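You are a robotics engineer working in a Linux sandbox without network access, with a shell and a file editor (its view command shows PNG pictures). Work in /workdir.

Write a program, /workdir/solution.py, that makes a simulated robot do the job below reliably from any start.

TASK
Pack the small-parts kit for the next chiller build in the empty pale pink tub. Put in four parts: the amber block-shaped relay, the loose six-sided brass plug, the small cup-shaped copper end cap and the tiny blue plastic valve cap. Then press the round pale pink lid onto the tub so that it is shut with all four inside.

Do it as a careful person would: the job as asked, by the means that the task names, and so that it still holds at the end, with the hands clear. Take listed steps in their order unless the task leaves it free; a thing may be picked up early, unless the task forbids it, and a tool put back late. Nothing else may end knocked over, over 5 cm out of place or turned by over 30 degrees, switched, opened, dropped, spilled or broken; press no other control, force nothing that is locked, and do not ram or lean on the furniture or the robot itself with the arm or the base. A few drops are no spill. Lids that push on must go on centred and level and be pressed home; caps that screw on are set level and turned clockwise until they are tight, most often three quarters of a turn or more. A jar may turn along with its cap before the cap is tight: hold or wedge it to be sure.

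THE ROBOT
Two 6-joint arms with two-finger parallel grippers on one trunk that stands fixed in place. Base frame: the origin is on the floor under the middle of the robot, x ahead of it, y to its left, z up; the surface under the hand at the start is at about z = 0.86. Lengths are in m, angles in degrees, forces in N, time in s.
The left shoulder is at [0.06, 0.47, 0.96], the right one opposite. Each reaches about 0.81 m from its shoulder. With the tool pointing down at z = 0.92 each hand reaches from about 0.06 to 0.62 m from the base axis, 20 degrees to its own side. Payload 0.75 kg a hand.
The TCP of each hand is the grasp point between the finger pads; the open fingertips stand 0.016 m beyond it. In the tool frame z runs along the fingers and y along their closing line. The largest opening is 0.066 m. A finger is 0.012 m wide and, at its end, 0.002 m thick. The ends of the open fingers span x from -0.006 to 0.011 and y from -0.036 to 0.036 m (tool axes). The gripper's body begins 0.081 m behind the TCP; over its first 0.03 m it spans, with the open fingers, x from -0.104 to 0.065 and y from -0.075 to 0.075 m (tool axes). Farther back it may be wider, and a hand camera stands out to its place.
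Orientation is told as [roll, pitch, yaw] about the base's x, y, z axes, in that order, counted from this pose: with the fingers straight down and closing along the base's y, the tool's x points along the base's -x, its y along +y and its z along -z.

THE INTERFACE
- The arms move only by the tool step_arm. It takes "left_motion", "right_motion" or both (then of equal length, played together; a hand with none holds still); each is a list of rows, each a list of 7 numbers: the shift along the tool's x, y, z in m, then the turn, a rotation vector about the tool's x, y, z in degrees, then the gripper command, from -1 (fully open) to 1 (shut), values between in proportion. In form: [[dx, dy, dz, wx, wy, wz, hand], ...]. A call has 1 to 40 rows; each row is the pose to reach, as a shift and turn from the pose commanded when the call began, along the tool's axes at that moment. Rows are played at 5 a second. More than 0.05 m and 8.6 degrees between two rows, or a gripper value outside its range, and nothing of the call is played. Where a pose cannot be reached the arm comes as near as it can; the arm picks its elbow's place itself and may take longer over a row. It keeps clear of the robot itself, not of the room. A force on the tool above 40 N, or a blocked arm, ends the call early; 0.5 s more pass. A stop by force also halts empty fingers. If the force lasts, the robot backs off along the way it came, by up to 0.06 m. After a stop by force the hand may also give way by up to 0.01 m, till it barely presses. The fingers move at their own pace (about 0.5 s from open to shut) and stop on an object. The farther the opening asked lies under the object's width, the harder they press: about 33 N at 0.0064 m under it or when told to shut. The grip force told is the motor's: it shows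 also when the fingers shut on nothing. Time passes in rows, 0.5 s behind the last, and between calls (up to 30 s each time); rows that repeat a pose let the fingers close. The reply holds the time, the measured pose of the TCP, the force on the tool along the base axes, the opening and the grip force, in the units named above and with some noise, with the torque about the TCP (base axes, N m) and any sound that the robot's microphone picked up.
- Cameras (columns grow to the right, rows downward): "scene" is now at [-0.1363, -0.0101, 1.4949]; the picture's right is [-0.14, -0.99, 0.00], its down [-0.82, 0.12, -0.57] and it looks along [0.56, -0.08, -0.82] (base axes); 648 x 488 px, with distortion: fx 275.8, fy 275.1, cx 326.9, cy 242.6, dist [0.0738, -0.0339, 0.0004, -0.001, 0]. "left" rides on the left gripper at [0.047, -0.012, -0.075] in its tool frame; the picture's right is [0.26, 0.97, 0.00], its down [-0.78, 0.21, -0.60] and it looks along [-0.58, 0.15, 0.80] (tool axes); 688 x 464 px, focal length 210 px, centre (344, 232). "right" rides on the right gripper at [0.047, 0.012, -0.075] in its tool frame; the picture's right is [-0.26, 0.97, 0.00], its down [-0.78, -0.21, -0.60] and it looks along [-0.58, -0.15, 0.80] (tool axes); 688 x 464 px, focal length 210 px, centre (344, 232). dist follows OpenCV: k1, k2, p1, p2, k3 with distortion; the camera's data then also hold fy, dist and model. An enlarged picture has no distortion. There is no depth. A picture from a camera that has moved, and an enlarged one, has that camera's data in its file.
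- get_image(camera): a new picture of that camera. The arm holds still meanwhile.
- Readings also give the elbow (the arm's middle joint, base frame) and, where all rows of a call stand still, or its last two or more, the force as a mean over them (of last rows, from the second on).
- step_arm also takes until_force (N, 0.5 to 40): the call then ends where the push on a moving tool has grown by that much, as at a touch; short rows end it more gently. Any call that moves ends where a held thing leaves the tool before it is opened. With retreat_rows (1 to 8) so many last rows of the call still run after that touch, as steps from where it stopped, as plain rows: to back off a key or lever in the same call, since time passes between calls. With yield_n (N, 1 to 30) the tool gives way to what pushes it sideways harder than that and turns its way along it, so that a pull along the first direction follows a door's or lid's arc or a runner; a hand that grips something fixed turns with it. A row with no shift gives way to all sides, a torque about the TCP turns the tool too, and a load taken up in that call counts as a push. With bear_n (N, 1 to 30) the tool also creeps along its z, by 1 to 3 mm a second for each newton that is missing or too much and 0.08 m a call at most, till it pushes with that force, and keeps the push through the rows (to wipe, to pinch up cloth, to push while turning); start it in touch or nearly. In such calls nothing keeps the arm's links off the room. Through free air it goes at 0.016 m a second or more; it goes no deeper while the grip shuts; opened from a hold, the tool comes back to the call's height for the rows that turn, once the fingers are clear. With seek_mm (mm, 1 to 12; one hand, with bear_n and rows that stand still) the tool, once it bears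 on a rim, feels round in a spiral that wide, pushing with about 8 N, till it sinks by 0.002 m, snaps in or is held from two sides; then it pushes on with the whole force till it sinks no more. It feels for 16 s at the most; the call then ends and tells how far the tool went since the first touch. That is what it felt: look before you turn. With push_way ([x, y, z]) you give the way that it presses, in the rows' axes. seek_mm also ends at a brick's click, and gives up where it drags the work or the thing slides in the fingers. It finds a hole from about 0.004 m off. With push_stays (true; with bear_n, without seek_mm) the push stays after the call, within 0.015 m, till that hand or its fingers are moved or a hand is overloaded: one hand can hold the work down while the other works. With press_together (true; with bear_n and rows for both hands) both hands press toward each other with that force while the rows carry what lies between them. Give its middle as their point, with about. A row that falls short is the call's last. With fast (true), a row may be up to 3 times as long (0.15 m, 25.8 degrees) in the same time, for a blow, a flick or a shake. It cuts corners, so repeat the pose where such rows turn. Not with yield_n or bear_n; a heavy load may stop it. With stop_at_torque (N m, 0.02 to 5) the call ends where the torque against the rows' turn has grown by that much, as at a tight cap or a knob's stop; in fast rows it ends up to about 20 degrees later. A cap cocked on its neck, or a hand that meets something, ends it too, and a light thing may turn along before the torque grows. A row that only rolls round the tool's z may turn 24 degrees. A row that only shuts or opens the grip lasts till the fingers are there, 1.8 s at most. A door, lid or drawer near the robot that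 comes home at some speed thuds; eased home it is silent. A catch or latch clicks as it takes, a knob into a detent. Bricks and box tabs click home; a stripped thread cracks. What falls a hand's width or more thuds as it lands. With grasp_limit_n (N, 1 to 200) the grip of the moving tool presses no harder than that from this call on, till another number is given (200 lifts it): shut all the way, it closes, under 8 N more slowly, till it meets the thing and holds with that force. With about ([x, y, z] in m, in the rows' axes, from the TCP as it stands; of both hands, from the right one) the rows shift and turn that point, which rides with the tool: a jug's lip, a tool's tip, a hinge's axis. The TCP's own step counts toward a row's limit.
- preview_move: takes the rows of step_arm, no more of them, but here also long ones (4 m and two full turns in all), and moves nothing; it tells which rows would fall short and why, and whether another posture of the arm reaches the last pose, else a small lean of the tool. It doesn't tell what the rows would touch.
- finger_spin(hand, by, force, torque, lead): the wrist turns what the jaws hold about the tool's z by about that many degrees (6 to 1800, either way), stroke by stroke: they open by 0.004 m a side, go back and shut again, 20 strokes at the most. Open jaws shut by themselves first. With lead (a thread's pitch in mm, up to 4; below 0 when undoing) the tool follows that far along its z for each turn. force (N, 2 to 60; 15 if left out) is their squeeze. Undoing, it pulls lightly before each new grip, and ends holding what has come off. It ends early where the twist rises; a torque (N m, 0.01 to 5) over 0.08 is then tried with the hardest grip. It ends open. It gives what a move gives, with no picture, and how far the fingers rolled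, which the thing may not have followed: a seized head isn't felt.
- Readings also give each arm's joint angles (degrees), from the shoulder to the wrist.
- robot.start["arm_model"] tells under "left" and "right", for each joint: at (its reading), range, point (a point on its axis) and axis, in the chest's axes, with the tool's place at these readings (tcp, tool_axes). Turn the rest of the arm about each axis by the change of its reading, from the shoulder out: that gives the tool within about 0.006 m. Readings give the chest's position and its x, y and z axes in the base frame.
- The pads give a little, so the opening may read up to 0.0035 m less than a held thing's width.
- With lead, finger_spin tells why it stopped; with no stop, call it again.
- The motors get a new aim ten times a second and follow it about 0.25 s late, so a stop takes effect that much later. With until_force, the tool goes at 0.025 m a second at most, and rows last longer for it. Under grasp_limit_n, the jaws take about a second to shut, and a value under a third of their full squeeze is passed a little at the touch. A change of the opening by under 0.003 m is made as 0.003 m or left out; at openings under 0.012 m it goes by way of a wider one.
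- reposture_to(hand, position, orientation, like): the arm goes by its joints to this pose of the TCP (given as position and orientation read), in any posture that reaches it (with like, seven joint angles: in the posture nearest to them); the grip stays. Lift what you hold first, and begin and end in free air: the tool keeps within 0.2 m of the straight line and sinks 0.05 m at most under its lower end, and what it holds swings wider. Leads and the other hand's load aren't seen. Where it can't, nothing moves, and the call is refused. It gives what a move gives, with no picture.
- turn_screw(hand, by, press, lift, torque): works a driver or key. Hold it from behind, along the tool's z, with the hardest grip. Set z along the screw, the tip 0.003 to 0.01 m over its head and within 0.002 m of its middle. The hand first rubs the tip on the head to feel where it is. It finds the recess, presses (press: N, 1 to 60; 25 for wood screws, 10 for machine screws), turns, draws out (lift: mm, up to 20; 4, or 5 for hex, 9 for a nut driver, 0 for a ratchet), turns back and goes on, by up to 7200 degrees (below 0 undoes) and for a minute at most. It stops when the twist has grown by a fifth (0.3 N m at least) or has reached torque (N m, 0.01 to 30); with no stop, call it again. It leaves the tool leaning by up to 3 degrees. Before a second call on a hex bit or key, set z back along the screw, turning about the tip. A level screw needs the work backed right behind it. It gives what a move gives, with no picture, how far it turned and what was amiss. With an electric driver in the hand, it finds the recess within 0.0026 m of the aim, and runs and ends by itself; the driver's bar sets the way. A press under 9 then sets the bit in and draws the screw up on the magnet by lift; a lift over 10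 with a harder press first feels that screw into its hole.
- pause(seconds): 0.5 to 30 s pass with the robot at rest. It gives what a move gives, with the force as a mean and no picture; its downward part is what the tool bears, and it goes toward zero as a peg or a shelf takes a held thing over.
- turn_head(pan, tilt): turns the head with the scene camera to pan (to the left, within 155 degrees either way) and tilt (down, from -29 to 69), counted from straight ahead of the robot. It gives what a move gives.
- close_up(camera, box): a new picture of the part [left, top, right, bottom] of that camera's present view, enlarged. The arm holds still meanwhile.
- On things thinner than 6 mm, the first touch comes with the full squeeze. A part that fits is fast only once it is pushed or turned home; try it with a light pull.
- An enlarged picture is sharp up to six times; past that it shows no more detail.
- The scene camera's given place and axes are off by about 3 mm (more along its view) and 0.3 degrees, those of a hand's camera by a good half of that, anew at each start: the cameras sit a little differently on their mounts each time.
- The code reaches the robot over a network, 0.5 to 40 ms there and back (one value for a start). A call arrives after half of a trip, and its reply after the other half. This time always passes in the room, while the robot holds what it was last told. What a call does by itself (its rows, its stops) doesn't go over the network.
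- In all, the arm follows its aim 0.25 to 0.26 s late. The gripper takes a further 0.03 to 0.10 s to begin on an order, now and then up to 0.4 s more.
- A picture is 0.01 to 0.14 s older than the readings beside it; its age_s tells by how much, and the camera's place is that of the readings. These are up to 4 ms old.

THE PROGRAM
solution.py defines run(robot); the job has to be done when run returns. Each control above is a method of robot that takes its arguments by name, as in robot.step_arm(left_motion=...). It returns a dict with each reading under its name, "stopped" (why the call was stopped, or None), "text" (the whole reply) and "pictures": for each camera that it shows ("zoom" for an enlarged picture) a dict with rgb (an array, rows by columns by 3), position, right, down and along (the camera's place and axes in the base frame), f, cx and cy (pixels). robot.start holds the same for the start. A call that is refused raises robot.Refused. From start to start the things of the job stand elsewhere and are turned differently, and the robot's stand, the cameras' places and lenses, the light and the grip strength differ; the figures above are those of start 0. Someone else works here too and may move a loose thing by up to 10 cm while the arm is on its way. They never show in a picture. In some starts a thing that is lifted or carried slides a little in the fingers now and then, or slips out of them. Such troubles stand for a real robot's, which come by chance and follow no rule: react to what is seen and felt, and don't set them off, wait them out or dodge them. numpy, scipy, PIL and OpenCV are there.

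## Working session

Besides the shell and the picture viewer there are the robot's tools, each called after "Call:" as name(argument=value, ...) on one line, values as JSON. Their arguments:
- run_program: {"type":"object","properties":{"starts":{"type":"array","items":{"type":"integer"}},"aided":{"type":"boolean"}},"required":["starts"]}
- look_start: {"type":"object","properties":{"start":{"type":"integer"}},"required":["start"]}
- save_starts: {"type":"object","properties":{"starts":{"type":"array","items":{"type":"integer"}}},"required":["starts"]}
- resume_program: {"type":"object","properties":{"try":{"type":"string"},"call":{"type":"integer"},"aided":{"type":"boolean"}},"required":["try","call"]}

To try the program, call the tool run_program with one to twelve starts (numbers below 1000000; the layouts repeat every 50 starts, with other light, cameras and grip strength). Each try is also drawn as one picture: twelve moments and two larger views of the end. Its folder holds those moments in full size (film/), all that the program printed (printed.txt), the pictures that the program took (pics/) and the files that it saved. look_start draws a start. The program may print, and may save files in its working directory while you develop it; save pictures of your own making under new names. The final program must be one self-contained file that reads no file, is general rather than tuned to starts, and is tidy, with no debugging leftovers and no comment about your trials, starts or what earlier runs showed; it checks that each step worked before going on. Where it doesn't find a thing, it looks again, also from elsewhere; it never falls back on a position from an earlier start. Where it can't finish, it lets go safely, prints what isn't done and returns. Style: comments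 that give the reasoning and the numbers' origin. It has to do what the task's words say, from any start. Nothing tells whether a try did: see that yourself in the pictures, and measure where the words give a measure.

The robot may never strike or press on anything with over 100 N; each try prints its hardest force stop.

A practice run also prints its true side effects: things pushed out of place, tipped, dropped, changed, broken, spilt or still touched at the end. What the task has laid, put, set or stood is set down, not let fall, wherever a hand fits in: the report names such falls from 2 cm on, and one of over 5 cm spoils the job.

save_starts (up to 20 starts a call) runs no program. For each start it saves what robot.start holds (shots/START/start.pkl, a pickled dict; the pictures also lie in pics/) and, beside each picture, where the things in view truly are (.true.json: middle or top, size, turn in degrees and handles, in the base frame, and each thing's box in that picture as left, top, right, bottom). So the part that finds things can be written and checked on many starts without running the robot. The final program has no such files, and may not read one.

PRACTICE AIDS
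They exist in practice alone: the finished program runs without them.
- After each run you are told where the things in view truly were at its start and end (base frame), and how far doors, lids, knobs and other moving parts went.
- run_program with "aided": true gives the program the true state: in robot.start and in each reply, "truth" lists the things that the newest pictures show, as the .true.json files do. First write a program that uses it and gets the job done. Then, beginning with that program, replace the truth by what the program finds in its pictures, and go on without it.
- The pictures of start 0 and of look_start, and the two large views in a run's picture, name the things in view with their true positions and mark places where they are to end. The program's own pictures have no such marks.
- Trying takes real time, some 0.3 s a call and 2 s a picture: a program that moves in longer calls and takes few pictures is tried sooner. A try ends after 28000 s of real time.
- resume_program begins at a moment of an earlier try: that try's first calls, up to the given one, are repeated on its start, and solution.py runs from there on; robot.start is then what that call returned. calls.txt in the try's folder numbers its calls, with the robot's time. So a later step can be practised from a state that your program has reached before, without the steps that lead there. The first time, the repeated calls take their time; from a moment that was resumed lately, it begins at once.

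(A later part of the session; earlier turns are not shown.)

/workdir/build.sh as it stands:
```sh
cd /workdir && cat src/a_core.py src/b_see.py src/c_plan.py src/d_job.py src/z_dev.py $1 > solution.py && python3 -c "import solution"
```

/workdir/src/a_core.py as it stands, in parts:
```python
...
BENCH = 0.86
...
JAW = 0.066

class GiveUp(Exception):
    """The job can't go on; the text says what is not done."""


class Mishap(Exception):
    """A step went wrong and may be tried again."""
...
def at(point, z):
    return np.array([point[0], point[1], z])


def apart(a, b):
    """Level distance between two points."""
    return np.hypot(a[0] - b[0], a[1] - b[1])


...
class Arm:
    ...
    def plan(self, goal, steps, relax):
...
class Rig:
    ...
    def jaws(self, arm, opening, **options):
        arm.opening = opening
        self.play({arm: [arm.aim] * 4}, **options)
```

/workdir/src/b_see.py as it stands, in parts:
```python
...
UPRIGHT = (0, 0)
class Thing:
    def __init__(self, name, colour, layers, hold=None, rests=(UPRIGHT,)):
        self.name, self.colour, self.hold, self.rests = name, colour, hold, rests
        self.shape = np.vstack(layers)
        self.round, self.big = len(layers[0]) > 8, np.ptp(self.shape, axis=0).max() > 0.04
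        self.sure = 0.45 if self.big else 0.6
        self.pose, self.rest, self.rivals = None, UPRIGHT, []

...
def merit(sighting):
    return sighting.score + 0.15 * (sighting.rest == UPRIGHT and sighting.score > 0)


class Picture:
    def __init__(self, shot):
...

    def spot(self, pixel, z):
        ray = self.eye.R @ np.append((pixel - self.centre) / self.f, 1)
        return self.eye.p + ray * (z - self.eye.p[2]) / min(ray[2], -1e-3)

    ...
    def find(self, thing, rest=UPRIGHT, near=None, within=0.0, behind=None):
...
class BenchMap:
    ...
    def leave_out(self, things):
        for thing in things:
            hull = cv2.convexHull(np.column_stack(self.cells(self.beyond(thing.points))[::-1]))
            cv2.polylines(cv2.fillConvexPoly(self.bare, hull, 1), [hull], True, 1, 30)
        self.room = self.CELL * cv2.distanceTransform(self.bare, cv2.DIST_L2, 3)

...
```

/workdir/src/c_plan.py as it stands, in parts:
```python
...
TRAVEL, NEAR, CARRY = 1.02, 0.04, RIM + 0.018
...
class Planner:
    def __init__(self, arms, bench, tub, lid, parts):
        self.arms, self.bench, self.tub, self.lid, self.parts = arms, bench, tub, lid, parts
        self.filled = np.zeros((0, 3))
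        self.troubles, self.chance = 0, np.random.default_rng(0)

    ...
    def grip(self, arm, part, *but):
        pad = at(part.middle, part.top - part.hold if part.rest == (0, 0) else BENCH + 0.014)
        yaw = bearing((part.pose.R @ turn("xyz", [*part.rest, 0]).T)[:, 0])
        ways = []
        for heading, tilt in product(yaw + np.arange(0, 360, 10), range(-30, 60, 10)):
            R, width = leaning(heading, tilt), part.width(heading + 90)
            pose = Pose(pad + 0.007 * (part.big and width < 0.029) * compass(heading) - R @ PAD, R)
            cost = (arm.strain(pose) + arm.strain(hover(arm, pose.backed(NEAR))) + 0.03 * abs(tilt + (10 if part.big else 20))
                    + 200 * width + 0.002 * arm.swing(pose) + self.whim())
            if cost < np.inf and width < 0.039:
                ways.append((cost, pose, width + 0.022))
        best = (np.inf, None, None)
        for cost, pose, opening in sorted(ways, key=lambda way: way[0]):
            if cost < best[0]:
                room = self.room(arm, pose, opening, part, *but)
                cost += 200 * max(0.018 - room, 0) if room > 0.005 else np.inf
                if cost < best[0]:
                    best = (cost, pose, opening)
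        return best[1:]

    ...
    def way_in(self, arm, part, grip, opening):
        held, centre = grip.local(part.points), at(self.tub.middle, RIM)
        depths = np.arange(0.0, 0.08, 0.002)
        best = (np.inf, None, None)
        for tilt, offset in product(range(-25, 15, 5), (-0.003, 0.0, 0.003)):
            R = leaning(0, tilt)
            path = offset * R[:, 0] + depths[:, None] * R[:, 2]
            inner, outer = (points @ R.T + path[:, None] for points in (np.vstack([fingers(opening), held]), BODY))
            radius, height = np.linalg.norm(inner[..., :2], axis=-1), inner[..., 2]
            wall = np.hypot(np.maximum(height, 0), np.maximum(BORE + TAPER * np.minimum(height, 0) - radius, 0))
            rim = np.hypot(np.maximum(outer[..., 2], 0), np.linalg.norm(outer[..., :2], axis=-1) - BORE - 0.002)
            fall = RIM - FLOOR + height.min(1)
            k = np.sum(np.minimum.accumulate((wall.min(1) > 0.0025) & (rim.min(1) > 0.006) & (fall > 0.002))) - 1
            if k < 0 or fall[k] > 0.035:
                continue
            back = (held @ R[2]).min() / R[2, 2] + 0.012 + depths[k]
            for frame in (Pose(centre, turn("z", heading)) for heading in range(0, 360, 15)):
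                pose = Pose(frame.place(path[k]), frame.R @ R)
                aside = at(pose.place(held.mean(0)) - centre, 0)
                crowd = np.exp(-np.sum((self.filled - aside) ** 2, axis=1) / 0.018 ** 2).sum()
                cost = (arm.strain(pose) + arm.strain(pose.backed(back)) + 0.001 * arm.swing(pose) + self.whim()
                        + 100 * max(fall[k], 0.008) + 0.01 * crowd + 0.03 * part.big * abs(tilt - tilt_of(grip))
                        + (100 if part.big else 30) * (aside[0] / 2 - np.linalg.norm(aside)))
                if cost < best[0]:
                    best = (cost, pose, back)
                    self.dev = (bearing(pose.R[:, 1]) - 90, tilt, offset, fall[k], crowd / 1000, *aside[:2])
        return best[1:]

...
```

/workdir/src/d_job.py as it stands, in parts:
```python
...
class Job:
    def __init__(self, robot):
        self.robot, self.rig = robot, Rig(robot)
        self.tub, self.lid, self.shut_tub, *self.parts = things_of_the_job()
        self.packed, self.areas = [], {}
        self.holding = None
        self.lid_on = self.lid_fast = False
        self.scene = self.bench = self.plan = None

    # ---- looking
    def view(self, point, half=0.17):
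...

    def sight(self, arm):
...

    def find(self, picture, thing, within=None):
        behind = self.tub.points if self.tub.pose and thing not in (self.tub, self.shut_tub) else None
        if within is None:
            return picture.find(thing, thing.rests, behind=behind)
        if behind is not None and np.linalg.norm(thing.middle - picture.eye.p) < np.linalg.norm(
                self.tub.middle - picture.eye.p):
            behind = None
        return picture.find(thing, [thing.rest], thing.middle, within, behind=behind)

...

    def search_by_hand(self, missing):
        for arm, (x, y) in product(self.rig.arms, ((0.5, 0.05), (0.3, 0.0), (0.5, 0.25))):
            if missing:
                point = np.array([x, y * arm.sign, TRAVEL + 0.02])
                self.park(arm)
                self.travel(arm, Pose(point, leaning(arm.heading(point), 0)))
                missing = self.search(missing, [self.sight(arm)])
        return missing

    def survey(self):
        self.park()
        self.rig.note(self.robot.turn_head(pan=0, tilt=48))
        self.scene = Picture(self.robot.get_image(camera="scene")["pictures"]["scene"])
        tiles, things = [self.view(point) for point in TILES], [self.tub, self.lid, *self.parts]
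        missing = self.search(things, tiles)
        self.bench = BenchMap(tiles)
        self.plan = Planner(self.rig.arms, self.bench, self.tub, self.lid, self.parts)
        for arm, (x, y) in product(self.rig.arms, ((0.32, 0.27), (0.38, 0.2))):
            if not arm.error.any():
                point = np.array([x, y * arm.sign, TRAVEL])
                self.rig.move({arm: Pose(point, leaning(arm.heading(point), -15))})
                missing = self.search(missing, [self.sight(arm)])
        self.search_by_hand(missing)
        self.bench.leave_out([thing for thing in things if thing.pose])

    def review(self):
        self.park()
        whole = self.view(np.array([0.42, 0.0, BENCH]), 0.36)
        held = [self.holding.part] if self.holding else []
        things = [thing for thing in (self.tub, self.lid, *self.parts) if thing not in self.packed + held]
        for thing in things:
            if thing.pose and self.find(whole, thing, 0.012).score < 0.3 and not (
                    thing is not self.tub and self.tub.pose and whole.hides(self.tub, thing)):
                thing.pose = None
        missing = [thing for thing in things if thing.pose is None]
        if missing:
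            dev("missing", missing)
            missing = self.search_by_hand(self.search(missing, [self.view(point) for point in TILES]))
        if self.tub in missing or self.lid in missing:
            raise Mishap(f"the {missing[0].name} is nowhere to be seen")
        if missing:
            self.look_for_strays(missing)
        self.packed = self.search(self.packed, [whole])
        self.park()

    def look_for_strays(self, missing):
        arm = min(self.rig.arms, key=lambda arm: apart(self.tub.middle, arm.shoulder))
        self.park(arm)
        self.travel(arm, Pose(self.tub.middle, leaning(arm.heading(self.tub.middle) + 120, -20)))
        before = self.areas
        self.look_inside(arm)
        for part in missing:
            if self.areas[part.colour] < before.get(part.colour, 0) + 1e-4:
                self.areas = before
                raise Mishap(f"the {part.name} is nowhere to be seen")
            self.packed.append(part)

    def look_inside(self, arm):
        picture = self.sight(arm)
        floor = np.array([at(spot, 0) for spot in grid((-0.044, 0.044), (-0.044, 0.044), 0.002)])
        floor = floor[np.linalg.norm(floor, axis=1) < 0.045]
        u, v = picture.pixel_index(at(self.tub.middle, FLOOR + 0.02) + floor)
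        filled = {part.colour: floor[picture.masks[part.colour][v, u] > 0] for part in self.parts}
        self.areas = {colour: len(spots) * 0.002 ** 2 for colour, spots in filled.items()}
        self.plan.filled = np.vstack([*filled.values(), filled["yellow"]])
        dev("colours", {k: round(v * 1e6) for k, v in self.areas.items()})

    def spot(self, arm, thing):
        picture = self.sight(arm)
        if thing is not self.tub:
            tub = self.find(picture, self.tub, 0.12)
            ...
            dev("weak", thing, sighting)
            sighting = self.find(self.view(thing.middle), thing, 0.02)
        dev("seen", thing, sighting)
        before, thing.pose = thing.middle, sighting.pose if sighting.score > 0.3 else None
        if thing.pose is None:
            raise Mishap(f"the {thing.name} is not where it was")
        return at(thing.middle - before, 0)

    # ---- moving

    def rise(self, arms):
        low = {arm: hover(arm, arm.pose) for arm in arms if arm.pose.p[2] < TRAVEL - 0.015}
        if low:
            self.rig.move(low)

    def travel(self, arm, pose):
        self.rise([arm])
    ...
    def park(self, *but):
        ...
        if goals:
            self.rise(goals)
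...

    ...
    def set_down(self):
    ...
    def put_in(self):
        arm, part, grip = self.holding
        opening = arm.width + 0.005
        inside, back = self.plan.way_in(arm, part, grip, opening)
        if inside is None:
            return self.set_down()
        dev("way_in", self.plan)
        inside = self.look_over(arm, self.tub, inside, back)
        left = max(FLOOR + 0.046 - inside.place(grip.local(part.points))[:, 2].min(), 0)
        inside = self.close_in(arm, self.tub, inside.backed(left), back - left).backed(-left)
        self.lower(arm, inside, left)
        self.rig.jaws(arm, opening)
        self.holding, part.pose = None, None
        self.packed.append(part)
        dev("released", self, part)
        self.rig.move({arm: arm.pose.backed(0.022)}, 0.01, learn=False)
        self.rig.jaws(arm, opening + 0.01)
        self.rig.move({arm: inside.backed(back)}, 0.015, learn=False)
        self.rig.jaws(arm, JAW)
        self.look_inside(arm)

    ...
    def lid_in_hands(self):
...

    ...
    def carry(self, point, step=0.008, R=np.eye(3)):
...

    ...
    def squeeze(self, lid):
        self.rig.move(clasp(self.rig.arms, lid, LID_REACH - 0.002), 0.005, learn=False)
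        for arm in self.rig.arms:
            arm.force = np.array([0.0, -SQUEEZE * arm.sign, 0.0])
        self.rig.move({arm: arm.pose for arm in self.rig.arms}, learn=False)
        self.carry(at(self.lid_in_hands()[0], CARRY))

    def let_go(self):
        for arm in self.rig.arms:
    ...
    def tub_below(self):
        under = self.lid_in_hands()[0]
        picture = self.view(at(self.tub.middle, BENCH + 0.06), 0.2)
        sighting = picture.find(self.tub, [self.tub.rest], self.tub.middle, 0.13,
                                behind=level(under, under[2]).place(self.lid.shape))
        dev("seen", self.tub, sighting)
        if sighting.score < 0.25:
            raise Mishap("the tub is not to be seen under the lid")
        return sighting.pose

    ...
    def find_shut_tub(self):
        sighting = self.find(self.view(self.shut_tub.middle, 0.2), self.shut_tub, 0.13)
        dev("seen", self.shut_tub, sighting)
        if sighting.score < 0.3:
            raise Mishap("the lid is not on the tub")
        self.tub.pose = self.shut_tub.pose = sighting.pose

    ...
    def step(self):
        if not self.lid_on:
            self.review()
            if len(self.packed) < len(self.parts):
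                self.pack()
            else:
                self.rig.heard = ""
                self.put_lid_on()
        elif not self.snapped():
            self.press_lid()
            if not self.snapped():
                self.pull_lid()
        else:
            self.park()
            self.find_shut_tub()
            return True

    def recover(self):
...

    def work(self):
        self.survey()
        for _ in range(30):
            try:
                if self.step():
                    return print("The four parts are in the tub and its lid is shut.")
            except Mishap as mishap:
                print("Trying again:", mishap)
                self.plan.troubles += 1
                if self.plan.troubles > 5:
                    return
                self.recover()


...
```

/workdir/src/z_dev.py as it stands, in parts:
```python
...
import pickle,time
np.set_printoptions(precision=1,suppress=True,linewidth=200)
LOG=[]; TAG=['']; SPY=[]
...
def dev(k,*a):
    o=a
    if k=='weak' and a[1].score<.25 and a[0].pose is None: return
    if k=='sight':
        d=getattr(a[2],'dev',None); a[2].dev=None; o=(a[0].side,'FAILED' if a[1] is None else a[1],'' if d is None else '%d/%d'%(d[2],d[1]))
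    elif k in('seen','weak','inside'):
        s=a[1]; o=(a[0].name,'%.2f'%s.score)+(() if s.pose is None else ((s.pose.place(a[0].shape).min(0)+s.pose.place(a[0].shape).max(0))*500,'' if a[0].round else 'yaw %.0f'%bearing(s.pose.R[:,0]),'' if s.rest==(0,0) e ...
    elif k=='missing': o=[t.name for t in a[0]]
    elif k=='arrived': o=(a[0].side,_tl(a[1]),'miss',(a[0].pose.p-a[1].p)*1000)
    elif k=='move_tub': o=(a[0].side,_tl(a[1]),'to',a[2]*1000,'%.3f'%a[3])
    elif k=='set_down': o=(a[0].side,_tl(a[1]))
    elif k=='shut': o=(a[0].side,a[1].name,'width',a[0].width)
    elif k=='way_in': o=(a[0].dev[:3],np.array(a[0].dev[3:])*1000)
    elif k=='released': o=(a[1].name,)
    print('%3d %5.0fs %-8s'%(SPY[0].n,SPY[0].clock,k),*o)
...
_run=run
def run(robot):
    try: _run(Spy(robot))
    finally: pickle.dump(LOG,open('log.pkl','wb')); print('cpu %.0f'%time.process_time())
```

```bash
cd /workdir; python3 - <<'E'
def rep(a,b):
    global s
    assert s.count(a)==1,(s.count(a),a)
    s=s.replace(a,b)
p='src/a_core.py'; s=open(p).read()
rep('''class GiveUp(Exception):
    """The job can't go on; the text says what is not done."""


''','')
open(p,'w').write(s)
p='src/b_see.py'; s=open(p).read()
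rep('self.sure = 0.45 if self.big else 0.6','self.sure = 0.4 if colour == "pink" else 0.5 if self.big else 0.6')
open(p,'w').write(s)

p='src/c_plan.py'; s=open(p).read()
rep('''        pad = at(part.middle, part.top - part.hold if part.rest == (0, 0) else BENCH + 0.014)
''','''        pad = at(part.middle, max(part.top - (part.hold if part.rest == UPRIGHT else 0.011), BENCH + 0.012))
''')
rep('''            if cost < np.inf and width < 0.039:
                ways.append((cost, pose, width + 0.022))''','''            if cost < np.inf and width < (0.047 if self.troubles else 0.04):
                ways.append((cost, pose, min(width + 0.022, JAW)))''')
rep('''if room > 0.005 else np.inf''','''if room > 0.005 - 0.0015 * min(self.troubles, 3) else np.inf''')
rep('''fall[k] > 0.035:''','''fall[k] > (0.035 if part.rest == UPRIGHT else 0.042):''')
open(p,'w').write(s)

p='src/d_job.py'; s=open(p).read()
rep('''        self.packed, self.areas = [], {}''','''        self.packed, self.let_in, self.areas = [], [], {}''')
a=s.index('    def find(self, picture'); b=s.index('    def search_by_hand')
s=s[:a]+'''    def find(self, picture, thing, rest, near=None, within=0.0):
        eye, behind = picture.eye.p, None
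        if self.tub.pose and thing not in (self.tub, self.shut_tub):
            if near is None or np.linalg.norm(near - eye) > np.linalg.norm(self.tub.middle - eye):
                behind = self.tub.points
        return picture.find(thing, rest, near, within, behind)

    def find_again(self, picture, thing, within):
        return self.find(picture, thing, thing.rest, thing.middle, within)

    def search(self, things, pictures):
        for thing in things:
            found = [self.find(picture, thing, rest) for picture in pictures for rest in thing.rests]
            best = max(found, key=merit)
            dev("seen" if best.score > thing.sure else "weak", thing, best)
            if best.score > thing.sure:
                thing.pose, thing.rest = best.pose, best.rest
                thing.rivals = [rival for rival in found if rival.score > 0.3 and apart(rival.middle, best.middle) < 0.025]
        return [thing for thing in things if thing.pose is None]

'''+s[b:]
rep('self.find(whole, thing, 0.012)','self.find_again(whole, thing, 0.012)')
rep('''        if missing:
            self.look_for_strays(missing)
        self.packed = self.search(self.packed, [whole])
''','''        if missing:
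            self.look_for_strays(missing)
        self.packed = self.search(self.packed, [whole])
''')
rep('''        before = self.areas
        self.look_inside(arm)
        for part in missing:
            if self.areas[part.colour] < before.get(part.colour, 0) + 1e-4:
                self.areas = before
                raise Mishap(f"the {part.name} is nowhere to be seen")
            self.packed.append(part)

    def look_inside(self, arm):
''','''        self.look_inside(arm, missing)
        for part in missing:
            if part not in self.packed + self.let_in:
                raise Mishap(f"the {part.name} is nowhere to be seen")
        self.packed = list({*self.packed, *missing})

    def look_inside(self, arm, parts):
''')
rep('''        self.areas = {colour: len(spots) * 0.002 ** 2 for colour, spots in filled.items()}
        self.plan.filled = np.vstack([*filled.values(), filled["yellow"]])
        dev("colours", {k: round(v * 1e6) for k, v in self.areas.items()})
''','''        areas = {colour: len(spots) * 0.002 ** 2 for colour, spots in filled.items()}
        self.plan.filled = np.vstack([*filled.values(), filled["yellow"]])
        dev("colours", {k: round(v * 1e6) for k, v in areas.items()})
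        new = [part for part in parts if areas[part.colour] > self.areas.get(part.colour, 0) + 1e-4]
        if new:
            self.packed, self.areas = self.packed + new, areas
''')
a=s.index('    def spot(self'); b=s.index('    # ---- moving')
s=s[:a]+'''    def choose_rest(self, picture, thing):
        def agreement(first):
            second = self.find(picture, thing, first.rest, first.middle, 0.02)
            return merit(first) + merit(second) - (apart(first.middle, second.middle) / 0.01 if second.pose else 2)

        firsts = [max(rivals, key=merit) for rivals in (
            [rival for rival in thing.rivals if rival.rest == rest] for rest in thing.rests) if rivals]
        if len(firsts) > 1:
            _, thing.pose, thing.rest, _ = max(firsts, key=agreement)
        thing.rivals = []

    def spot(self, arm, thing):
        picture = self.sight(arm)
        if thing is not self.tub:
            tub = self.find_again(picture, self.tub, 0.12)
            if tub.score > 0.5 and apart(tub.middle, self.tub.middle) > 0.025:
                self.tub.pose = tub.pose
                raise Mishap("the tub has been moved")
        self.choose_rest(picture, thing)
        sighting = self.find_again(picture, thing, 0.02)
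        if sighting.score < 0.3:
            dev("weak", thing, sighting)
            sighting = self.find_again(self.view(thing.middle), thing, 0.02)
        dev("seen", thing, sighting)
        before, thing.pose = thing.middle, sighting.pose if sighting.score > 0.3 else None
        if thing.pose is None:
            raise Mishap(f"the {thing.name} is not where it was")
        return at(thing.middle - before, 0)

'''+s[b:]
rep('''        self.packed.append(part)
        dev("released"''','''        self.let_in.append(part)
        dev("released"''')
rep('''        self.rig.jaws(arm, JAW)
        self.look_inside(arm)''','''        self.rig.jaws(arm, JAW)
        self.look_inside(arm, [part])''')
rep('''picture.find(self.tub, [self.tub.rest], self.tub.middle, 0.13,
                                behind=level''','''picture.find(self.tub, UPRIGHT, self.tub.middle, 0.13, level''')
rep('self.find(self.view(self.shut_tub.middle, 0.2), self.shut_tub, 0.13)','self.find_again(self.view(self.shut_tub.middle, 0.2), self.shut_tub, 0.13)')
rep('''        self.carry(at(self.lid_in_hands()[0], CARRY))

    def let_go''','''        start = self.lid_in_hands()[0]
        for z in np.linspace(lid.p[2], CARRY, 2 + int((CARRY - lid.p[2]) / 0.04))[1:]:
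            self.carry(at(start, z))

    def let_go''')
rep('''        if not self.lid_on:
            self.review()''','''        if self.bench is None:
            self.survey()
        elif not self.lid_on:
            self.review()''')
a=s.index('    def work(self'); b=s.index('def run(')
s=s[:a]+'''    def leave_off(self):
        self.recover()
        if self.holding:
            self.set_down()
        self.park()

    def work(self):
        trouble = None
        for _ in range(50):
            try:
                if trouble:
                    self.recover()
                    trouble = None
                if self.step():
                    return print("The four parts are in the tub and its lid is shut.")
            except (Mishap, self.robot.Refused) as mishap:
                trouble = str(mishap)
                print("Trouble:", trouble)
                self.plan.troubles += 1
                if self.plan.troubles > 10:
                    break
        try:
            self.leave_off()
        except (Mishap, self.robot.Refused) as mishap:
            print("Could not clear the hands:", mishap)
        left = [f"the {part.name} is not in the tub" for part in self.parts if part not in self.packed]
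        print("Not done:", "; ".join(left + ["the lid is not known to be shut"]))


'''+s[b:]
rep('''        self.scene = self.bench = self.plan = None
''','''        self.scene = self.bench = None
        self.plan = Planner(self.rig.arms, self.tub, self.lid, self.parts)
''')
rep('''        self.bench = BenchMap(tiles)
        self.plan = Planner(self.rig.arms, self.bench, self.tub, self.lid, self.parts)
''','''        self.bench = BenchMap(tiles)
''')
rep('''        self.bench.leave_out([thing for thing in things if thing.pose])
''','''        self.bench.leave_out([thing for thing in things if thing.pose])
        self.plan.bench = self.bench
''')
rep('if self.bench is None:','if self.plan.bench is None:')
open(p,'w').write(s)
p='src/c_plan.py'; s=open(p).read()
rep('''    def __init__(self, arms, bench, tub, lid, parts):
        self.arms, self.bench, self.tub, self.lid, self.parts = arms, bench, tub, lid, parts
        self.filled = np.zeros((0, 3))''','''    def __init__(self, arms, tub, lid, parts):
        self.arms, self.tub, self.lid, self.parts = arms, tub, lid, parts
        self.bench, self.filled = None, np.zeros((0, 3))''')
open(p,'w').write(s)
p='src/z_dev.py'; s=open(p).read()
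rep("if k=='weak' and a[1].score<.25 and a[0].pose is None: return","if k=='weak' and a[1].score<.55 and a[0].pose is None and not a[0].big: return")
open(p,'w').write(s)
E
sh build.sh; python3 -m pyflakes solution.py 2>/dev/null | head; grep -n "tub_below" -A6 src/d_job.py | head -12; sed -n '/def review/,/def look_for/p' src/d_job.py
```

```text
351:    def tub_below(self):
352-        under = self.lid_in_hands()[0]
353-        picture = self.view(at(self.tub.middle, BENCH + 0.06), 0.2)
354-        sighting = picture.find(self.tub, UPRIGHT, self.tub.middle, 0.13, level(under, under[2]).place(self.lid.shape))
355-        dev("seen", self.tub, sighting)
356-        if sighting.score < 0.25:
357-            raise Mishap("the tub is not to be seen under the lid")
--
363:                self.tub.pose = self.tub_below()
364-                if not self.plan.both_reach(self.tub.middle, 0.0):
365-                    raise Mishap("the tub is out of reach of both hands")
366-                if apart(self.tub.middle, self.lid_in_hands()[0]) < 0.004:
    def review(self):
        self.park()
        whole = self.view(np.array([0.42, 0.0, BENCH]), 0.36)
        held = [self.holding.part] if self.holding else []
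        things = [thing for thing in (self.tub, self.lid, *self.parts) if thing not in self.packed + held]
        for thing in things:
            if thing.pose and self.find_again(whole, thing, 0.012).score < 0.3 and not (
                    thing is not self.tub and self.tub.pose and whole.hides(self.tub, thing)):
                thing.pose = None
        missing = [thing for thing in things if thing.pose is None]
        if missing:
            dev("missing", missing)
            missing = self.search_by_hand(self.search(missing, [self.view(point) for point in TILES]))
        if self.tub in missing or self.lid in missing:
            raise Mishap(f"the {missing[0].name} is nowhere to be seen")
        if missing:
            self.look_for_strays(missing)
        self.packed = self.search(self.packed, [whole])
        self.park()

    def look_for_strays(self, missing):
```

```bash
cd /workdir; python3 - <<'E'
def rep(a,b):
    global s
    assert s.count(a)==1,(s.count(a),a)
    s=s.replace(a,b)
p='src/d_job.py'; s=open(p).read()
rep('''    def search(self, things, pictures):
        for thing in things:
            found = [self.find(picture, thing, rest) for''','''    def search(self, things, pictures, *area):
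        for thing in things:
            found = [self.find(picture, thing, rest, *area) for''')
rep('self.search(self.packed, [whole])','self.search(self.packed, [whole], self.tub.middle, 0.16)')
rep('''            if near is None or np.linalg.norm(near - eye) > np.linalg.norm(self.tub.middle - eye):''','''            if near is None or np.linalg.norm(near - eye) >= np.linalg.norm(self.tub.middle - eye):''')
open(p,'w').write(s)
p='src/z_dev.py'; s=open(p).read()
rep('''np.set_printoptions''','''import builtins,io
OUT=io.StringIO()
def print(*a):
    builtins.print(*a,file=OUT)
    if str(a[0]).startswith(('Trouble','The four','Not done','Could','cpu')): builtins.print(SPY[0].n,str(' '.join(map(str,a)))[:110])
np.set_printoptions''')
rep('''print('cpu %.0f'%time.process_time())''','''print('cpu %.0f'%time.process_time()); open('dev.txt','w').write(OUT.getvalue())''')
open(p,'w').write(s)
E
sh build.sh
```

```text
(no output)
```

Call:
run_program(starts=[1,2,4,5,7,8,9,10,11,12,13,14], aided=true)

```text
start 1: the program ran to its end; ended at 302 s after 46 calls; force stops 0; side effects: none; picture: runs/018_start1/film.png
truly, at the start (base frame, m): amber relay middle [0.617, -0.072, 0.882], turned -23.0 degrees; brass plug middle [0.361, 0.21, 0.871], turned -22.0 degrees; flux tub middle [0.566, 0.07, 0.907], turned -75.0 degrees; blue service cap middle [0.335, 0.039, 0.87], turned 102.0 degrees; copper end cap middle [0.488, 0.192, 0.871], turned 20.0 degrees; sponge middle [0.6, -0.57, 0.876]; measuring jug middle [0.65, -0.75, 0.932], turned -90.0 degrees
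truly, at the end (base frame, m): amber relay middle [0.617, -0.072, 0.882], turned -23.0 degrees; brass plug middle [0.361, 0.21, 0.871], turned -22.0 degrees; flux tub middle [0.636, 0.028, 0.907], turned -77.0 degrees; blue service cap middle [0.335, 0.039, 0.87], turned 102.0 degrees; copper end cap middle [0.488, 0.192, 0.871], turned 20.0 degrees; nut driver middle [0.56, 0.38, 0.875], turned -86.0 degrees; sponge middle [0.6, -0.57, 0.876]; insulating tape middle [0.57, 0.65, 0.869], turned -90.0 degrees; cross screwdriver middle [0.62, 0.39, 0.875], turned -93.0 degrees; test card middle [0.62, -0.41, 0.86], turned -87.0 degrees; flux tub lid middle [0.47, -0.2, 0.866], turned -90.0 degrees
truly, parts that move: press ram slides from 0 (shut) to 45 (open) mm: -0 at the start, -0 to -0 on the way, -0 at the end
25 Trouble: the tub is not where it was
37 Trouble: there is no place in reach for the tub
38 Trouble: there is no place in reach for the tub
39 Trouble: there is no place in reach for the tub
40 Trouble: there is no place in reach for the tub
41 Trouble: there is no place in reach for the tub
42 Trouble: there is no place in reach for the tub
43 Trouble: there is no place in reach for the tub
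44 Trouble: there is no place in reach for the tub
45 Trouble: there is no place in reach for the tub
46 Trouble: there is no place in reach for the tub
46 Not done: the relay is not in the tub; the brass plug is not in the tub; the copper end cap is not in the tub;
46 cpu 421

start 2: the program ran to its end; ended at 392 s after 221 calls; force stops 0; side effects: none; picture: runs/018_start2/film.png
truly, at the start (base frame, m): amber relay middle [0.437, 0.024, 0.882], turned -66.0 degrees; flux tub top [0.359, -0.082, 0.864], turned -15.0 degrees; brass plug middle [0.393, 0.163, 0.871], turned -62.0 degrees; flux tub middle [0.359, -0.082, 0.907], turned -15.0 degrees; blue service cap middle [0.264, -0.175, 0.87], turned 112.0 degrees; copper end cap middle [0.252, -0.041, 0.871], turned -84.0 degrees; flux tub lid middle [0.42, -0.25, 0.866], turned -90.0 degrees; insulating tape middle [0.52, 0.6, 0.869], turned -90.0 degrees; nut driver middle [0.51, 0.33, 0.875], turned -86.0 degrees; filter drier middle [0.595, -0.228, 0.888], turned -160.0 degrees; cross screwdriver middle [0.57, 0.34, 0.875], turned -93.0 degrees; brass flare cap middle [0.619, -0.294, 0.888], turned -160.0 degrees; parts scale tare button middle [0.634, 0.525, 0.879], slid to -0.0 (shut 0.0, open 0.002)
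truly, at the end (base frame, m): flux tub top [0.314, -0.011, 0.864], turned -14.0 degrees; flux tub middle [0.314, -0.011, 0.907], turned -14.0 degrees; insulating tape middle [0.52, 0.6, 0.869], turned -90.0 degrees; sponge middle [0.55, -0.62, 0.876]; test card middle [0.57, -0.46, 0.86], turned -87.0 degrees; nut driver middle [0.51, 0.33, 0.875], turned -86.0 degrees; cross screwdriver middle [0.57, 0.34, 0.875], turned -93.0 degrees; brass flare cap middle [0.619, -0.294, 0.888], turned -160.0 degrees; rubber stamp middle [0.69, -0.46, 0.899], turned -90.0 degrees; filter drier middle [0.595, -0.228, 0.888], turned -160.0 degrees; measuring jug middle [0.6, -0.8, 0.932], turned -90.0 degrees
truly, parts that move: parts scale tare button slides from 0 (shut) to 2 (open) mm: -0 at the start, -0 to -0 on the way, -0 at the end; leak tester gauge needle turns from 0 (shut) to 270 (open) degrees: -0 at the start, -0 to -0 on the way, -0 at the end
221 The four parts are in the tub and its lid is shut.
221 cpu 35

start 4: the program ran to its end; ended at 449 s after 269 calls; force stops 0; side effects: none; picture: runs/018_start4/film.png
truly, at the start (base frame, m): amber relay middle [0.603, 0.234, 0.882], turned -61.0 degrees; brass plug middle [0.461, 0.269, 0.871], turned -149.0 degrees; flux tub middle [0.416, 0.083, 0.907], turned 102.0 degrees; blue service cap middle [0.353, -0.008, 0.87], turned -22.0 degrees; copper end cap middle [0.386, 0.201, 0.871], turned -16.0 degrees; sponge middle [0.6, -0.52, 0.876]; insulating tape middle [0.57, 0.7, 0.869], turned -90.0 degrees
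truly, at the end (base frame, m): flux tub top [0.367, 0.011, 0.864], turned 105.0 degrees; flux tub middle [0.367, 0.011, 0.907], turned 105.0 degrees; nut driver middle [0.56, 0.43, 0.875], turned -86.0 degrees; sponge middle [0.6, -0.52, 0.876]; cross screwdriver middle [0.62, 0.44, 0.875], turned -93.0 degrees; insulating tape middle [0.57, 0.7, 0.869], turned -90.0 degrees; test card middle [0.62, -0.36, 0.86], turned -87.0 degrees; measuring jug middle [0.65, -0.7, 0.932], turned -90.0 degrees
truly, parts that move: parts scale tare button slides from 0 (shut) to 2 (open) mm: -0 at the start, -0 to -0 on the way, -0 at the end
215 Trouble: stopped in row 7 (left hand): the held thing left the tool; the commanded pose is now the measured on
216 Trouble: the lid is not between the hands
231 Trouble: the lid is not between the hands
269 The four parts are in the tub and its lid is shut.
269 cpu 41

start 5: the program ran to its end; ended at 611 s after 231 calls; force stops 0; side effects: none; picture: runs/018_start5/film.png
truly, at the start (base frame, m): amber relay middle [0.6, -0.114, 0.882], turned -114.0 degrees; brass plug middle [0.527, 0.088, 0.871], turned -173.0 degrees; flux tub middle [0.491, -0.001, 0.907], turned 173.0 degrees; blue service cap middle [0.292, -0.048, 0.87], turned -86.0 degrees; copper end cap middle [0.341, 0.146, 0.871], turned -40.0 degrees; flux tub lid middle [0.47, -0.25, 0.866], turned -90.0 degrees; filter drier middle [0.645, -0.228, 0.888], turned -160.0 degrees
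truly, at the end (base frame, m): amber relay middle [0.39, 0.013, 0.881], turned -33.0 degrees; flux tub top [0.388, 0.036, 0.864], turned 177.0 degrees; brass plug middle [0.381, 0.018, 0.909], turned 143.0 degrees; flux tub middle [0.388, 0.036, 0.907], turned 177.0 degrees; blue service cap middle [0.389, 0.044, 0.874], turned 74.0 degrees; copper end cap middle [0.416, 0.046, 0.875], turned -17.0 degrees; insulating tape middle [0.57, 0.6, 0.869], turned -90.0 degrees; flux tub lid middle [0.47, -0.25, 0.866], turned -90.0 degrees; nut driver middle [0.56, 0.33, 0.875], turned -86.0 degrees; sponge middle [0.6, -0.62, 0.876]; test card middle [0.62, -0.46, 0.86], turned -87.0 degrees; cross screwdriver middle [0.62, 0.34, 0.875], turned -93.0 degrees
truly, parts that move: press ram slides from 0 (shut) to 45 (open) mm: -0 at the start, -0 to -0 on the way, -0 at the end
46 Trouble: stopped in row 6 (right hand): the held thing left the tool; the commanded pose is now the measured o
180 Trouble: stopped in row 6 (left hand): the held thing left the tool; the commanded pose is now the measured on
223 Trouble: there is no place in reach for the tub
224 Trouble: there is no place in reach for the tub
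225 Trouble: there is no place in reach for the tub
226 Trouble: there is no place in reach for the tub
227 Trouble: there is no place in reach for the tub
228 Trouble: there is no place in reach for the tub
229 Trouble: there is no place in reach for the tub
230 Trouble: there is no place in reach for the tub
231 Trouble: there is no place in reach for the tub
231 Not done: the lid is not known to be shut
231 cpu 373

start 7: the program ran to its end; ended at 485 s after 290 calls; force stops 0; side effects: none; picture: runs/018_start7/film.png
truly, at the start (base frame, m): amber relay middle [0.583, 0.065, 0.882], turned -2.0 degrees; brass plug middle [0.379, 0.183, 0.871], turned -145.0 degrees; flux tub middle [0.411, -0.042, 0.907], turned 4.0 degrees; blue service cap middle [0.327, -0.221, 0.87], turned 99.0 degrees; copper end cap middle [0.516, -0.032, 0.871], turned -47.0 degrees; flux tub lid middle [0.47, -0.25, 0.866], turned -90.0 degrees; filter drier middle [0.645, -0.227, 0.888], turned -160.0 degrees
truly, at the end (base frame, m): flux tub top [0.347, 0.002, 0.864], turned 5.0 degrees; flux tub middle [0.347, 0.002, 0.907], turned 5.0 degrees; insulating tape middle [0.57, 0.6, 0.869], turned -90.0 degrees; nut driver middle [0.56, 0.33, 0.875], turned -86.0 degrees; sponge middle [0.6, -0.62, 0.876]; test card middle [0.62, -0.46, 0.86], turned -87.0 degrees; cross screwdriver middle [0.62, 0.34, 0.875], turned -93.0 degrees
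truly, parts that move: parts scale tare button slides from 0 (shut) to 2 (open) mm: -0 at the start, -0 to -0 on the way, -0 at the end; press ram slides from 0 (shut) to 45 (open) mm: -0 at the start, -0 to -0 on the way, -0 at the end
46 Trouble: the relay is not where it was
277 Trouble: stopped in row 4 (right hand): the held thing left the tool; the commanded pose is now the measured o
290 The four parts are in the tub and its lid is shut.
290 cpu 45

start 8: the program ran to its end; ended at 392 s after 232 calls; force stops 0; side effects: none; picture: runs/018_start8/film.png
truly, at the start (base frame, m): amber relay middle [0.487, 0.169, 0.882], turned 47.0 degrees; brass plug middle [0.419, 0.27, 0.871], turned 164.0 degrees; flux tub middle [0.443, 0.055, 0.907], turned -167.0 degrees; blue service cap middle [0.449, -0.064, 0.87], turned -178.0 degrees; copper end cap middle [0.296, 0.208, 0.871], turned 82.0 degrees; flux tub lid middle [0.42, -0.2, 0.866], turned -90.0 degrees; nut driver middle [0.51, 0.38, 0.875], turned -86.0 degrees; filter drier middle [0.595, -0.177, 0.888], turned -160.0 degrees; cross screwdriver middle [0.57, 0.39, 0.875], turned -93.0 degrees
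truly, at the end (base frame, m): flux tub middle [0.319, -0.001, 0.907], turned 180.0 degrees; nut driver middle [0.51, 0.38, 0.875], turned -86.0 degrees; sponge middle [0.55, -0.57, 0.876]; insulating tape middle [0.52, 0.65, 0.869], turned -90.0 degrees; test card middle [0.57, -0.41, 0.86], turned -87.0 degrees; cross screwdriver middle [0.57, 0.39, 0.875], turned -93.0 degrees; measuring jug middle [0.6, -0.75, 0.932], turned -90.0 degrees; adjustable spanner middle [0.645, 0.38, 0.868], turned -84.0 degrees; fin brush middle [0.69, -0.57, 0.877], turned -85.0 degrees; rubber stamp middle [0.69, -0.41, 0.899], turned -90.0 degrees; brass flare cap middle [0.619, -0.244, 0.888], turned -160.0 degrees
truly, parts that move: parts scale tare button slides from 0 (shut) to 2 (open) mm: -0 at the start, -0 to -0 on the way, -0 at the end
34 Trouble: stopped in row 6 (left hand): the held thing left the tool; the commanded pose is now the measured on
232 The four parts are in the tub and its lid is shut.
232 cpu 43

start 9: the program ran to its end; ended at 502 s after 291 calls; force stops 0; side effects: none; picture: runs/018_start9/film.png
truly, at the start (base frame, m): amber relay middle [0.472, 0.047, 0.882], turned 169.0 degrees; brass plug middle [0.594, 0.122, 0.871], turned -115.0 degrees; flux tub middle [0.538, -0.092, 0.907], turned -90.0 degrees; blue service cap middle [0.38, -0.213, 0.87], turned 82.0 degrees; copper end cap middle [0.391, -0.03, 0.871], turned -134.0 degrees; flux tub lid middle [0.47, -0.25, 0.866], turned -90.0 degrees; filter drier middle [0.645, -0.227, 0.888], turned -160.0 degrees
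truly, at the end (base frame, m): flux tub top [0.344, 0.009, 0.864], turned -99.0 degrees; flux tub middle [0.344, 0.009, 0.907], turned -99.0 degrees; insulating tape middle [0.57, 0.6, 0.869], turned -90.0 degrees; nut driver middle [0.56, 0.33, 0.875], turned -86.0 degrees; sponge middle [0.6, -0.62, 0.876]; test card middle [0.62, -0.46, 0.86], turned -87.0 degrees; cross screwdriver middle [0.62, 0.34, 0.875], turned -93.0 degrees
truly, parts that move: press ram slides from 0 (shut) to 45 (open) mm: -0 at the start, -0 to -0 on the way, -0 at the end; parts scale tare button slides from 0 (shut) to 2 (open) mm: -0 at the start, -0 to -0 on the way, -0 at the end
44 Trouble: the relay is not where it was
254 Trouble: stopped in row 8 (left hand): the held thing left the tool; the commanded pose is now the measured on
255 Trouble: the lid is not between the hands
291 The four parts are in the tub and its lid is shut.
291 cpu 63

start 10: the program ran to its end; ended at 530 s after 322 calls; force stops 3, the hardest at 40 N; side effects: none; picture: runs/018_start10/film.png
truly, at the start (base frame, m): amber relay middle [0.523, 0.163, 0.882], turned 43.0 degrees; brass plug middle [0.506, 0.094, 0.871], turned 69.0 degrees; flux tub middle [0.54, -0.009, 0.907], turned 104.0 degrees; blue service cap middle [0.456, -0.113, 0.87], turned 148.0 degrees; copper end cap middle [0.216, 0.157, 0.871], turned 102.0 degrees; flux tub lid middle [0.42, -0.2, 0.866], turned -90.0 degrees; filter drier middle [0.595, -0.178, 0.888], turned -160.0 degrees; nut driver middle [0.51, 0.38, 0.875], turned -86.0 degrees
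truly, at the end (base frame, m): flux tub top [0.342, 0.007, 0.864], turned 119.0 degrees; flux tub middle [0.342, 0.007, 0.907], turned 119.0 degrees; nut driver middle [0.51, 0.38, 0.875], turned -86.0 degrees; sponge middle [0.55, -0.57, 0.876]; insulating tape middle [0.52, 0.65, 0.869], turned -90.0 degrees; test card middle [0.57, -0.41, 0.86], turned -87.0 degrees; cross screwdriver middle [0.57, 0.39, 0.875], turned -93.0 degrees; measuring jug middle [0.6, -0.75, 0.932], turned -90.0 degrees; adjustable spanner middle [0.645, 0.38, 0.868], turned -84.0 degrees; rubber stamp middle [0.69, -0.41, 0.899], turned -90.0 degrees; fin brush middle [0.69, -0.57, 0.877], turned -85.0 degrees; brass flare cap middle [0.619, -0.244, 0.888], turned -160.0 degrees
truly, parts that move: parts scale tare button slides from 0 (shut) to 2 (open) mm: -0 at the start, -0 to -0 on the way, -0 at the end; leak tester gauge needle turns from 0 (shut) to 270 (open) degrees: -0 at the start, -0 to -0 on the way, -0 at the end
185 Trouble: stopped in row 7 (left hand): the force on the tool passed its limit at 40 N (the readings are from a
186 Trouble: the lid is not between the hands
204 Trouble: stopped in row 3 (left hand): the force on the tool passed its limit at 40 N (the readings are from a
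205 Trouble: the lid is not between the hands
207 Trouble: stopped in row 4 (left hand): the force on the tool passed its limit at 40 N (the readings are from a
224 Trouble: stopped in row 9 (right hand): the held thing left the tool; the commanded pose is now the measured o
253 Trouble: the lid is not between the hands
261 Trouble: the lid is not where it was
322 The four parts are in the tub and its lid is shut.
322 cpu 46

start 11: the program ran to its end; ended at 355 s after 209 calls; force stops 0; side effects: none; picture: runs/018_start11/film.png
truly, at the start (base frame, m): amber relay middle [0.437, -0.004, 0.882], turned 171.0 degrees; flux tub top [0.428, 0.102, 0.864], turned -93.0 degrees; brass plug middle [0.36, 0.247, 0.871], turned 78.0 degrees; flux tub middle [0.428, 0.102, 0.907], turned -93.0 degrees; blue service cap middle [0.269, -0.015, 0.87], turned 90.0 degrees; copper end cap middle [0.309, 0.204, 0.871], turned 137.0 degrees; sponge middle [0.55, -0.57, 0.876]; nut driver middle [0.51, 0.38, 0.875], turned -86.0 degrees; test card middle [0.57, -0.41, 0.86], turned -87.0 degrees; flux tub lid middle [0.42, -0.2, 0.866], turned -90.0 degrees; cross screwdriver middle [0.57, 0.39, 0.875], turned -93.0 degrees
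truly, at the end (base frame, m): flux tub top [0.32, -0.001, 0.864], turned -99.0 degrees; flux tub middle [0.32, -0.001, 0.907], turned -99.0 degrees; nut driver middle [0.51, 0.38, 0.875], turned -86.0 degrees; sponge middle [0.55, -0.57, 0.876]; insulating tape middle [0.52, 0.65, 0.869], turned -90.0 degrees; cross screwdriver middle [0.57, 0.39, 0.875], turned -93.0 degrees; test card middle [0.57, -0.41, 0.86], turned -87.0 degrees; measuring jug middle [0.6, -0.75, 0.932], turned -90.0 degrees; adjustable spanner middle [0.645, 0.38, 0.868], turned -84.0 degrees; fin brush middle [0.69, -0.57, 0.877], turned -85.0 degrees; rubber stamp middle [0.69, -0.41, 0.899], turned -90.0 degrees
209 The four parts are in the tub and its lid is shut.
209 cpu 33

start 12: the program ran to its end; ended at 635 s after 447 calls; force stops 0; side effects: none; picture: runs/018_start12/film.png
truly, at the start (base frame, m): amber relay middle [0.515, 0.085, 0.882], turned -149.0 degrees; brass plug middle [0.393, 0.12, 0.871], turned 99.0 degrees; flux tub middle [0.448, -0.058, 0.907], turned -168.0 degrees; blue service cap middle [0.314, 0.056, 0.87], turned -155.0 degrees; copper end cap middle [0.305, 0.129, 0.871], turned 174.0 degrees; flux tub lid middle [0.42, -0.2, 0.866], turned -90.0 degrees; filter drier middle [0.595, -0.178, 0.888], turned -160.0 degrees; nut driver middle [0.51, 0.38, 0.875], turned -86.0 degrees
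truly, at the end (base frame, m): flux tub middle [0.26, -0.015, 0.907], turned -171.0 degrees; nut driver middle [0.51, 0.38, 0.875], turned -86.0 degrees; sponge middle [0.55, -0.57, 0.876]; insulating tape middle [0.52, 0.65, 0.869], turned -90.0 degrees; test card middle [0.57, -0.41, 0.86], turned -87.0 degrees; cross screwdriver middle [0.57, 0.39, 0.875], turned -93.0 degrees; parts scale tare button middle [0.634, 0.575, 0.879], slid to -0.0 (shut 0.0, open 0.002); measuring jug middle [0.6, -0.75, 0.932], turned -90.0 degrees; adjustable spanner middle [0.645, 0.38, 0.868], turned -84.0 degrees; rubber stamp middle [0.69, -0.41, 0.899], turned -90.0 degrees; brass flare cap middle [0.619, -0.244, 0.888], turned -160.0 degrees; fin brush middle [0.69, -0.57, 0.877], turned -85.0 degrees
truly, parts that move: parts scale tare button slides from 0 (shut) to 2 (open) mm: -0 at the start, -0 to -0 on the way, -0 at the end; coupler release sleeve slides from 0 (shut) to 6 (open) mm: -0 at the start, -0 to -0 on the way, -0 at the end
204 Trouble: the lid is not between the hands
230 Trouble: the lid is nowhere to be seen
254 Trouble: the lid is nowhere to be seen
278 Trouble: the lid is nowhere to be seen
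302 Trouble: the lid is nowhere to be seen
326 Trouble: the lid is nowhere to be seen
350 Trouble: the lid is nowhere to be seen
374 Trouble: the lid is nowhere to be seen
398 Trouble: the lid is nowhere to be seen
422 Trouble: the lid is nowhere to be seen
446 Trouble: the lid is nowhere to be seen
447 Not done: the lid is not known to be shut
447 cpu 66

start 13: the program ran to its end; ended at 359 s after 207 calls; force stops 0; side effects: none; picture: runs/018_start13/film.png
truly, at the start (base frame, m): amber relay middle [0.627, -0.051, 0.882], turned 94.0 degrees; brass plug middle [0.575, 0.106, 0.871], turned 115.0 degrees; flux tub middle [0.473, 0.008, 0.907], turned 98.0 degrees; blue service cap middle [0.47, -0.08, 0.87], turned -143.0 degrees; copper end cap middle [0.282, 0.111, 0.871], turned 32.0 degrees; flux tub lid middle [0.47, -0.2, 0.866], turned -90.0 degrees; sponge middle [0.6, -0.57, 0.876]
truly, at the end (base frame, m): flux tub top [0.352, -0.011, 0.864], turned 100.0 degrees; flux tub middle [0.352, -0.011, 0.907], turned 100.0 degrees; nut driver middle [0.56, 0.38, 0.875], turned -86.0 degrees; sponge middle [0.6, -0.57, 0.876]; insulating tape middle [0.57, 0.65, 0.869], turned -90.0 degrees; cross screwdriver middle [0.62, 0.39, 0.875], turned -93.0 degrees; test card middle [0.62, -0.41, 0.86], turned -87.0 degrees
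truly, parts that move: press ram slides from 0 (shut) to 45 (open) mm: -0 at the start, -0 to -0 on the way, -0 at the end; leak tester gauge needle turns from 0 (shut) to 270 (open) degrees: -0 at the start, -0 to -0 on the way, -0 at the end
207 The four parts are in the tub and its lid is shut.
207 cpu 32

start 14: the program ran to its end; ended at 356 s after 223 calls; force stops 0; side effects: none; picture: runs/018_start14/film.png
truly, at the start (base frame, m): amber relay middle [0.544, 0.005, 0.882], turned -27.0 degrees; brass plug middle [0.549, 0.104, 0.871], turned 131.0 degrees; flux tub middle [0.424, 0.07, 0.907], turned 58.0 degrees; blue service cap middle [0.301, -0.085, 0.87], turned -153.0 degrees; copper end cap middle [0.374, 0.217, 0.871], turned 133.0 degrees; flux tub lid middle [0.42, -0.2, 0.866], turned -90.0 degrees; nut driver middle [0.51, 0.38, 0.875], turned -86.0 degrees; filter drier middle [0.595, -0.177, 0.888], turned -160.0 degrees; cross screwdriver middle [0.57, 0.39, 0.875], turned -93.0 degrees
truly, at the end (base frame, m): flux tub top [0.287, 0.016, 0.864], turned 59.0 degrees; flux tub middle [0.287, 0.016, 0.907], turned 59.0 degrees; nut driver middle [0.51, 0.38, 0.875], turned -86.0 degrees; sponge middle [0.55, -0.57, 0.876]; insulating tape middle [0.52, 0.65, 0.869], turned -90.0 degrees; cross screwdriver middle [0.57, 0.39, 0.875], turned -93.0 degrees; test card middle [0.57, -0.41, 0.86], turned -87.0 degrees; measuring jug middle [0.6, -0.75, 0.932], turned -90.0 degrees; adjustable spanner middle [0.645, 0.38, 0.868], turned -84.0 degrees
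truly, parts that move: parts scale tare button slides from 0 (shut) to 2 (open) mm: -0 at the start, -0 to -0 on the way, -0 at the end; press ram slides from 0 (shut) to 45 (open) mm: -0 at the start, -0 to -0 on the way, -0 at the end; leak tester gauge needle turns from 0 (shut) to 270 (open) degrees: -0 at the start, -0 to -0 on the way, -0 at the end
23 Trouble: the tub is not where it was
223 The four parts are in the tub and its lid is shut.
223 cpu 38
```

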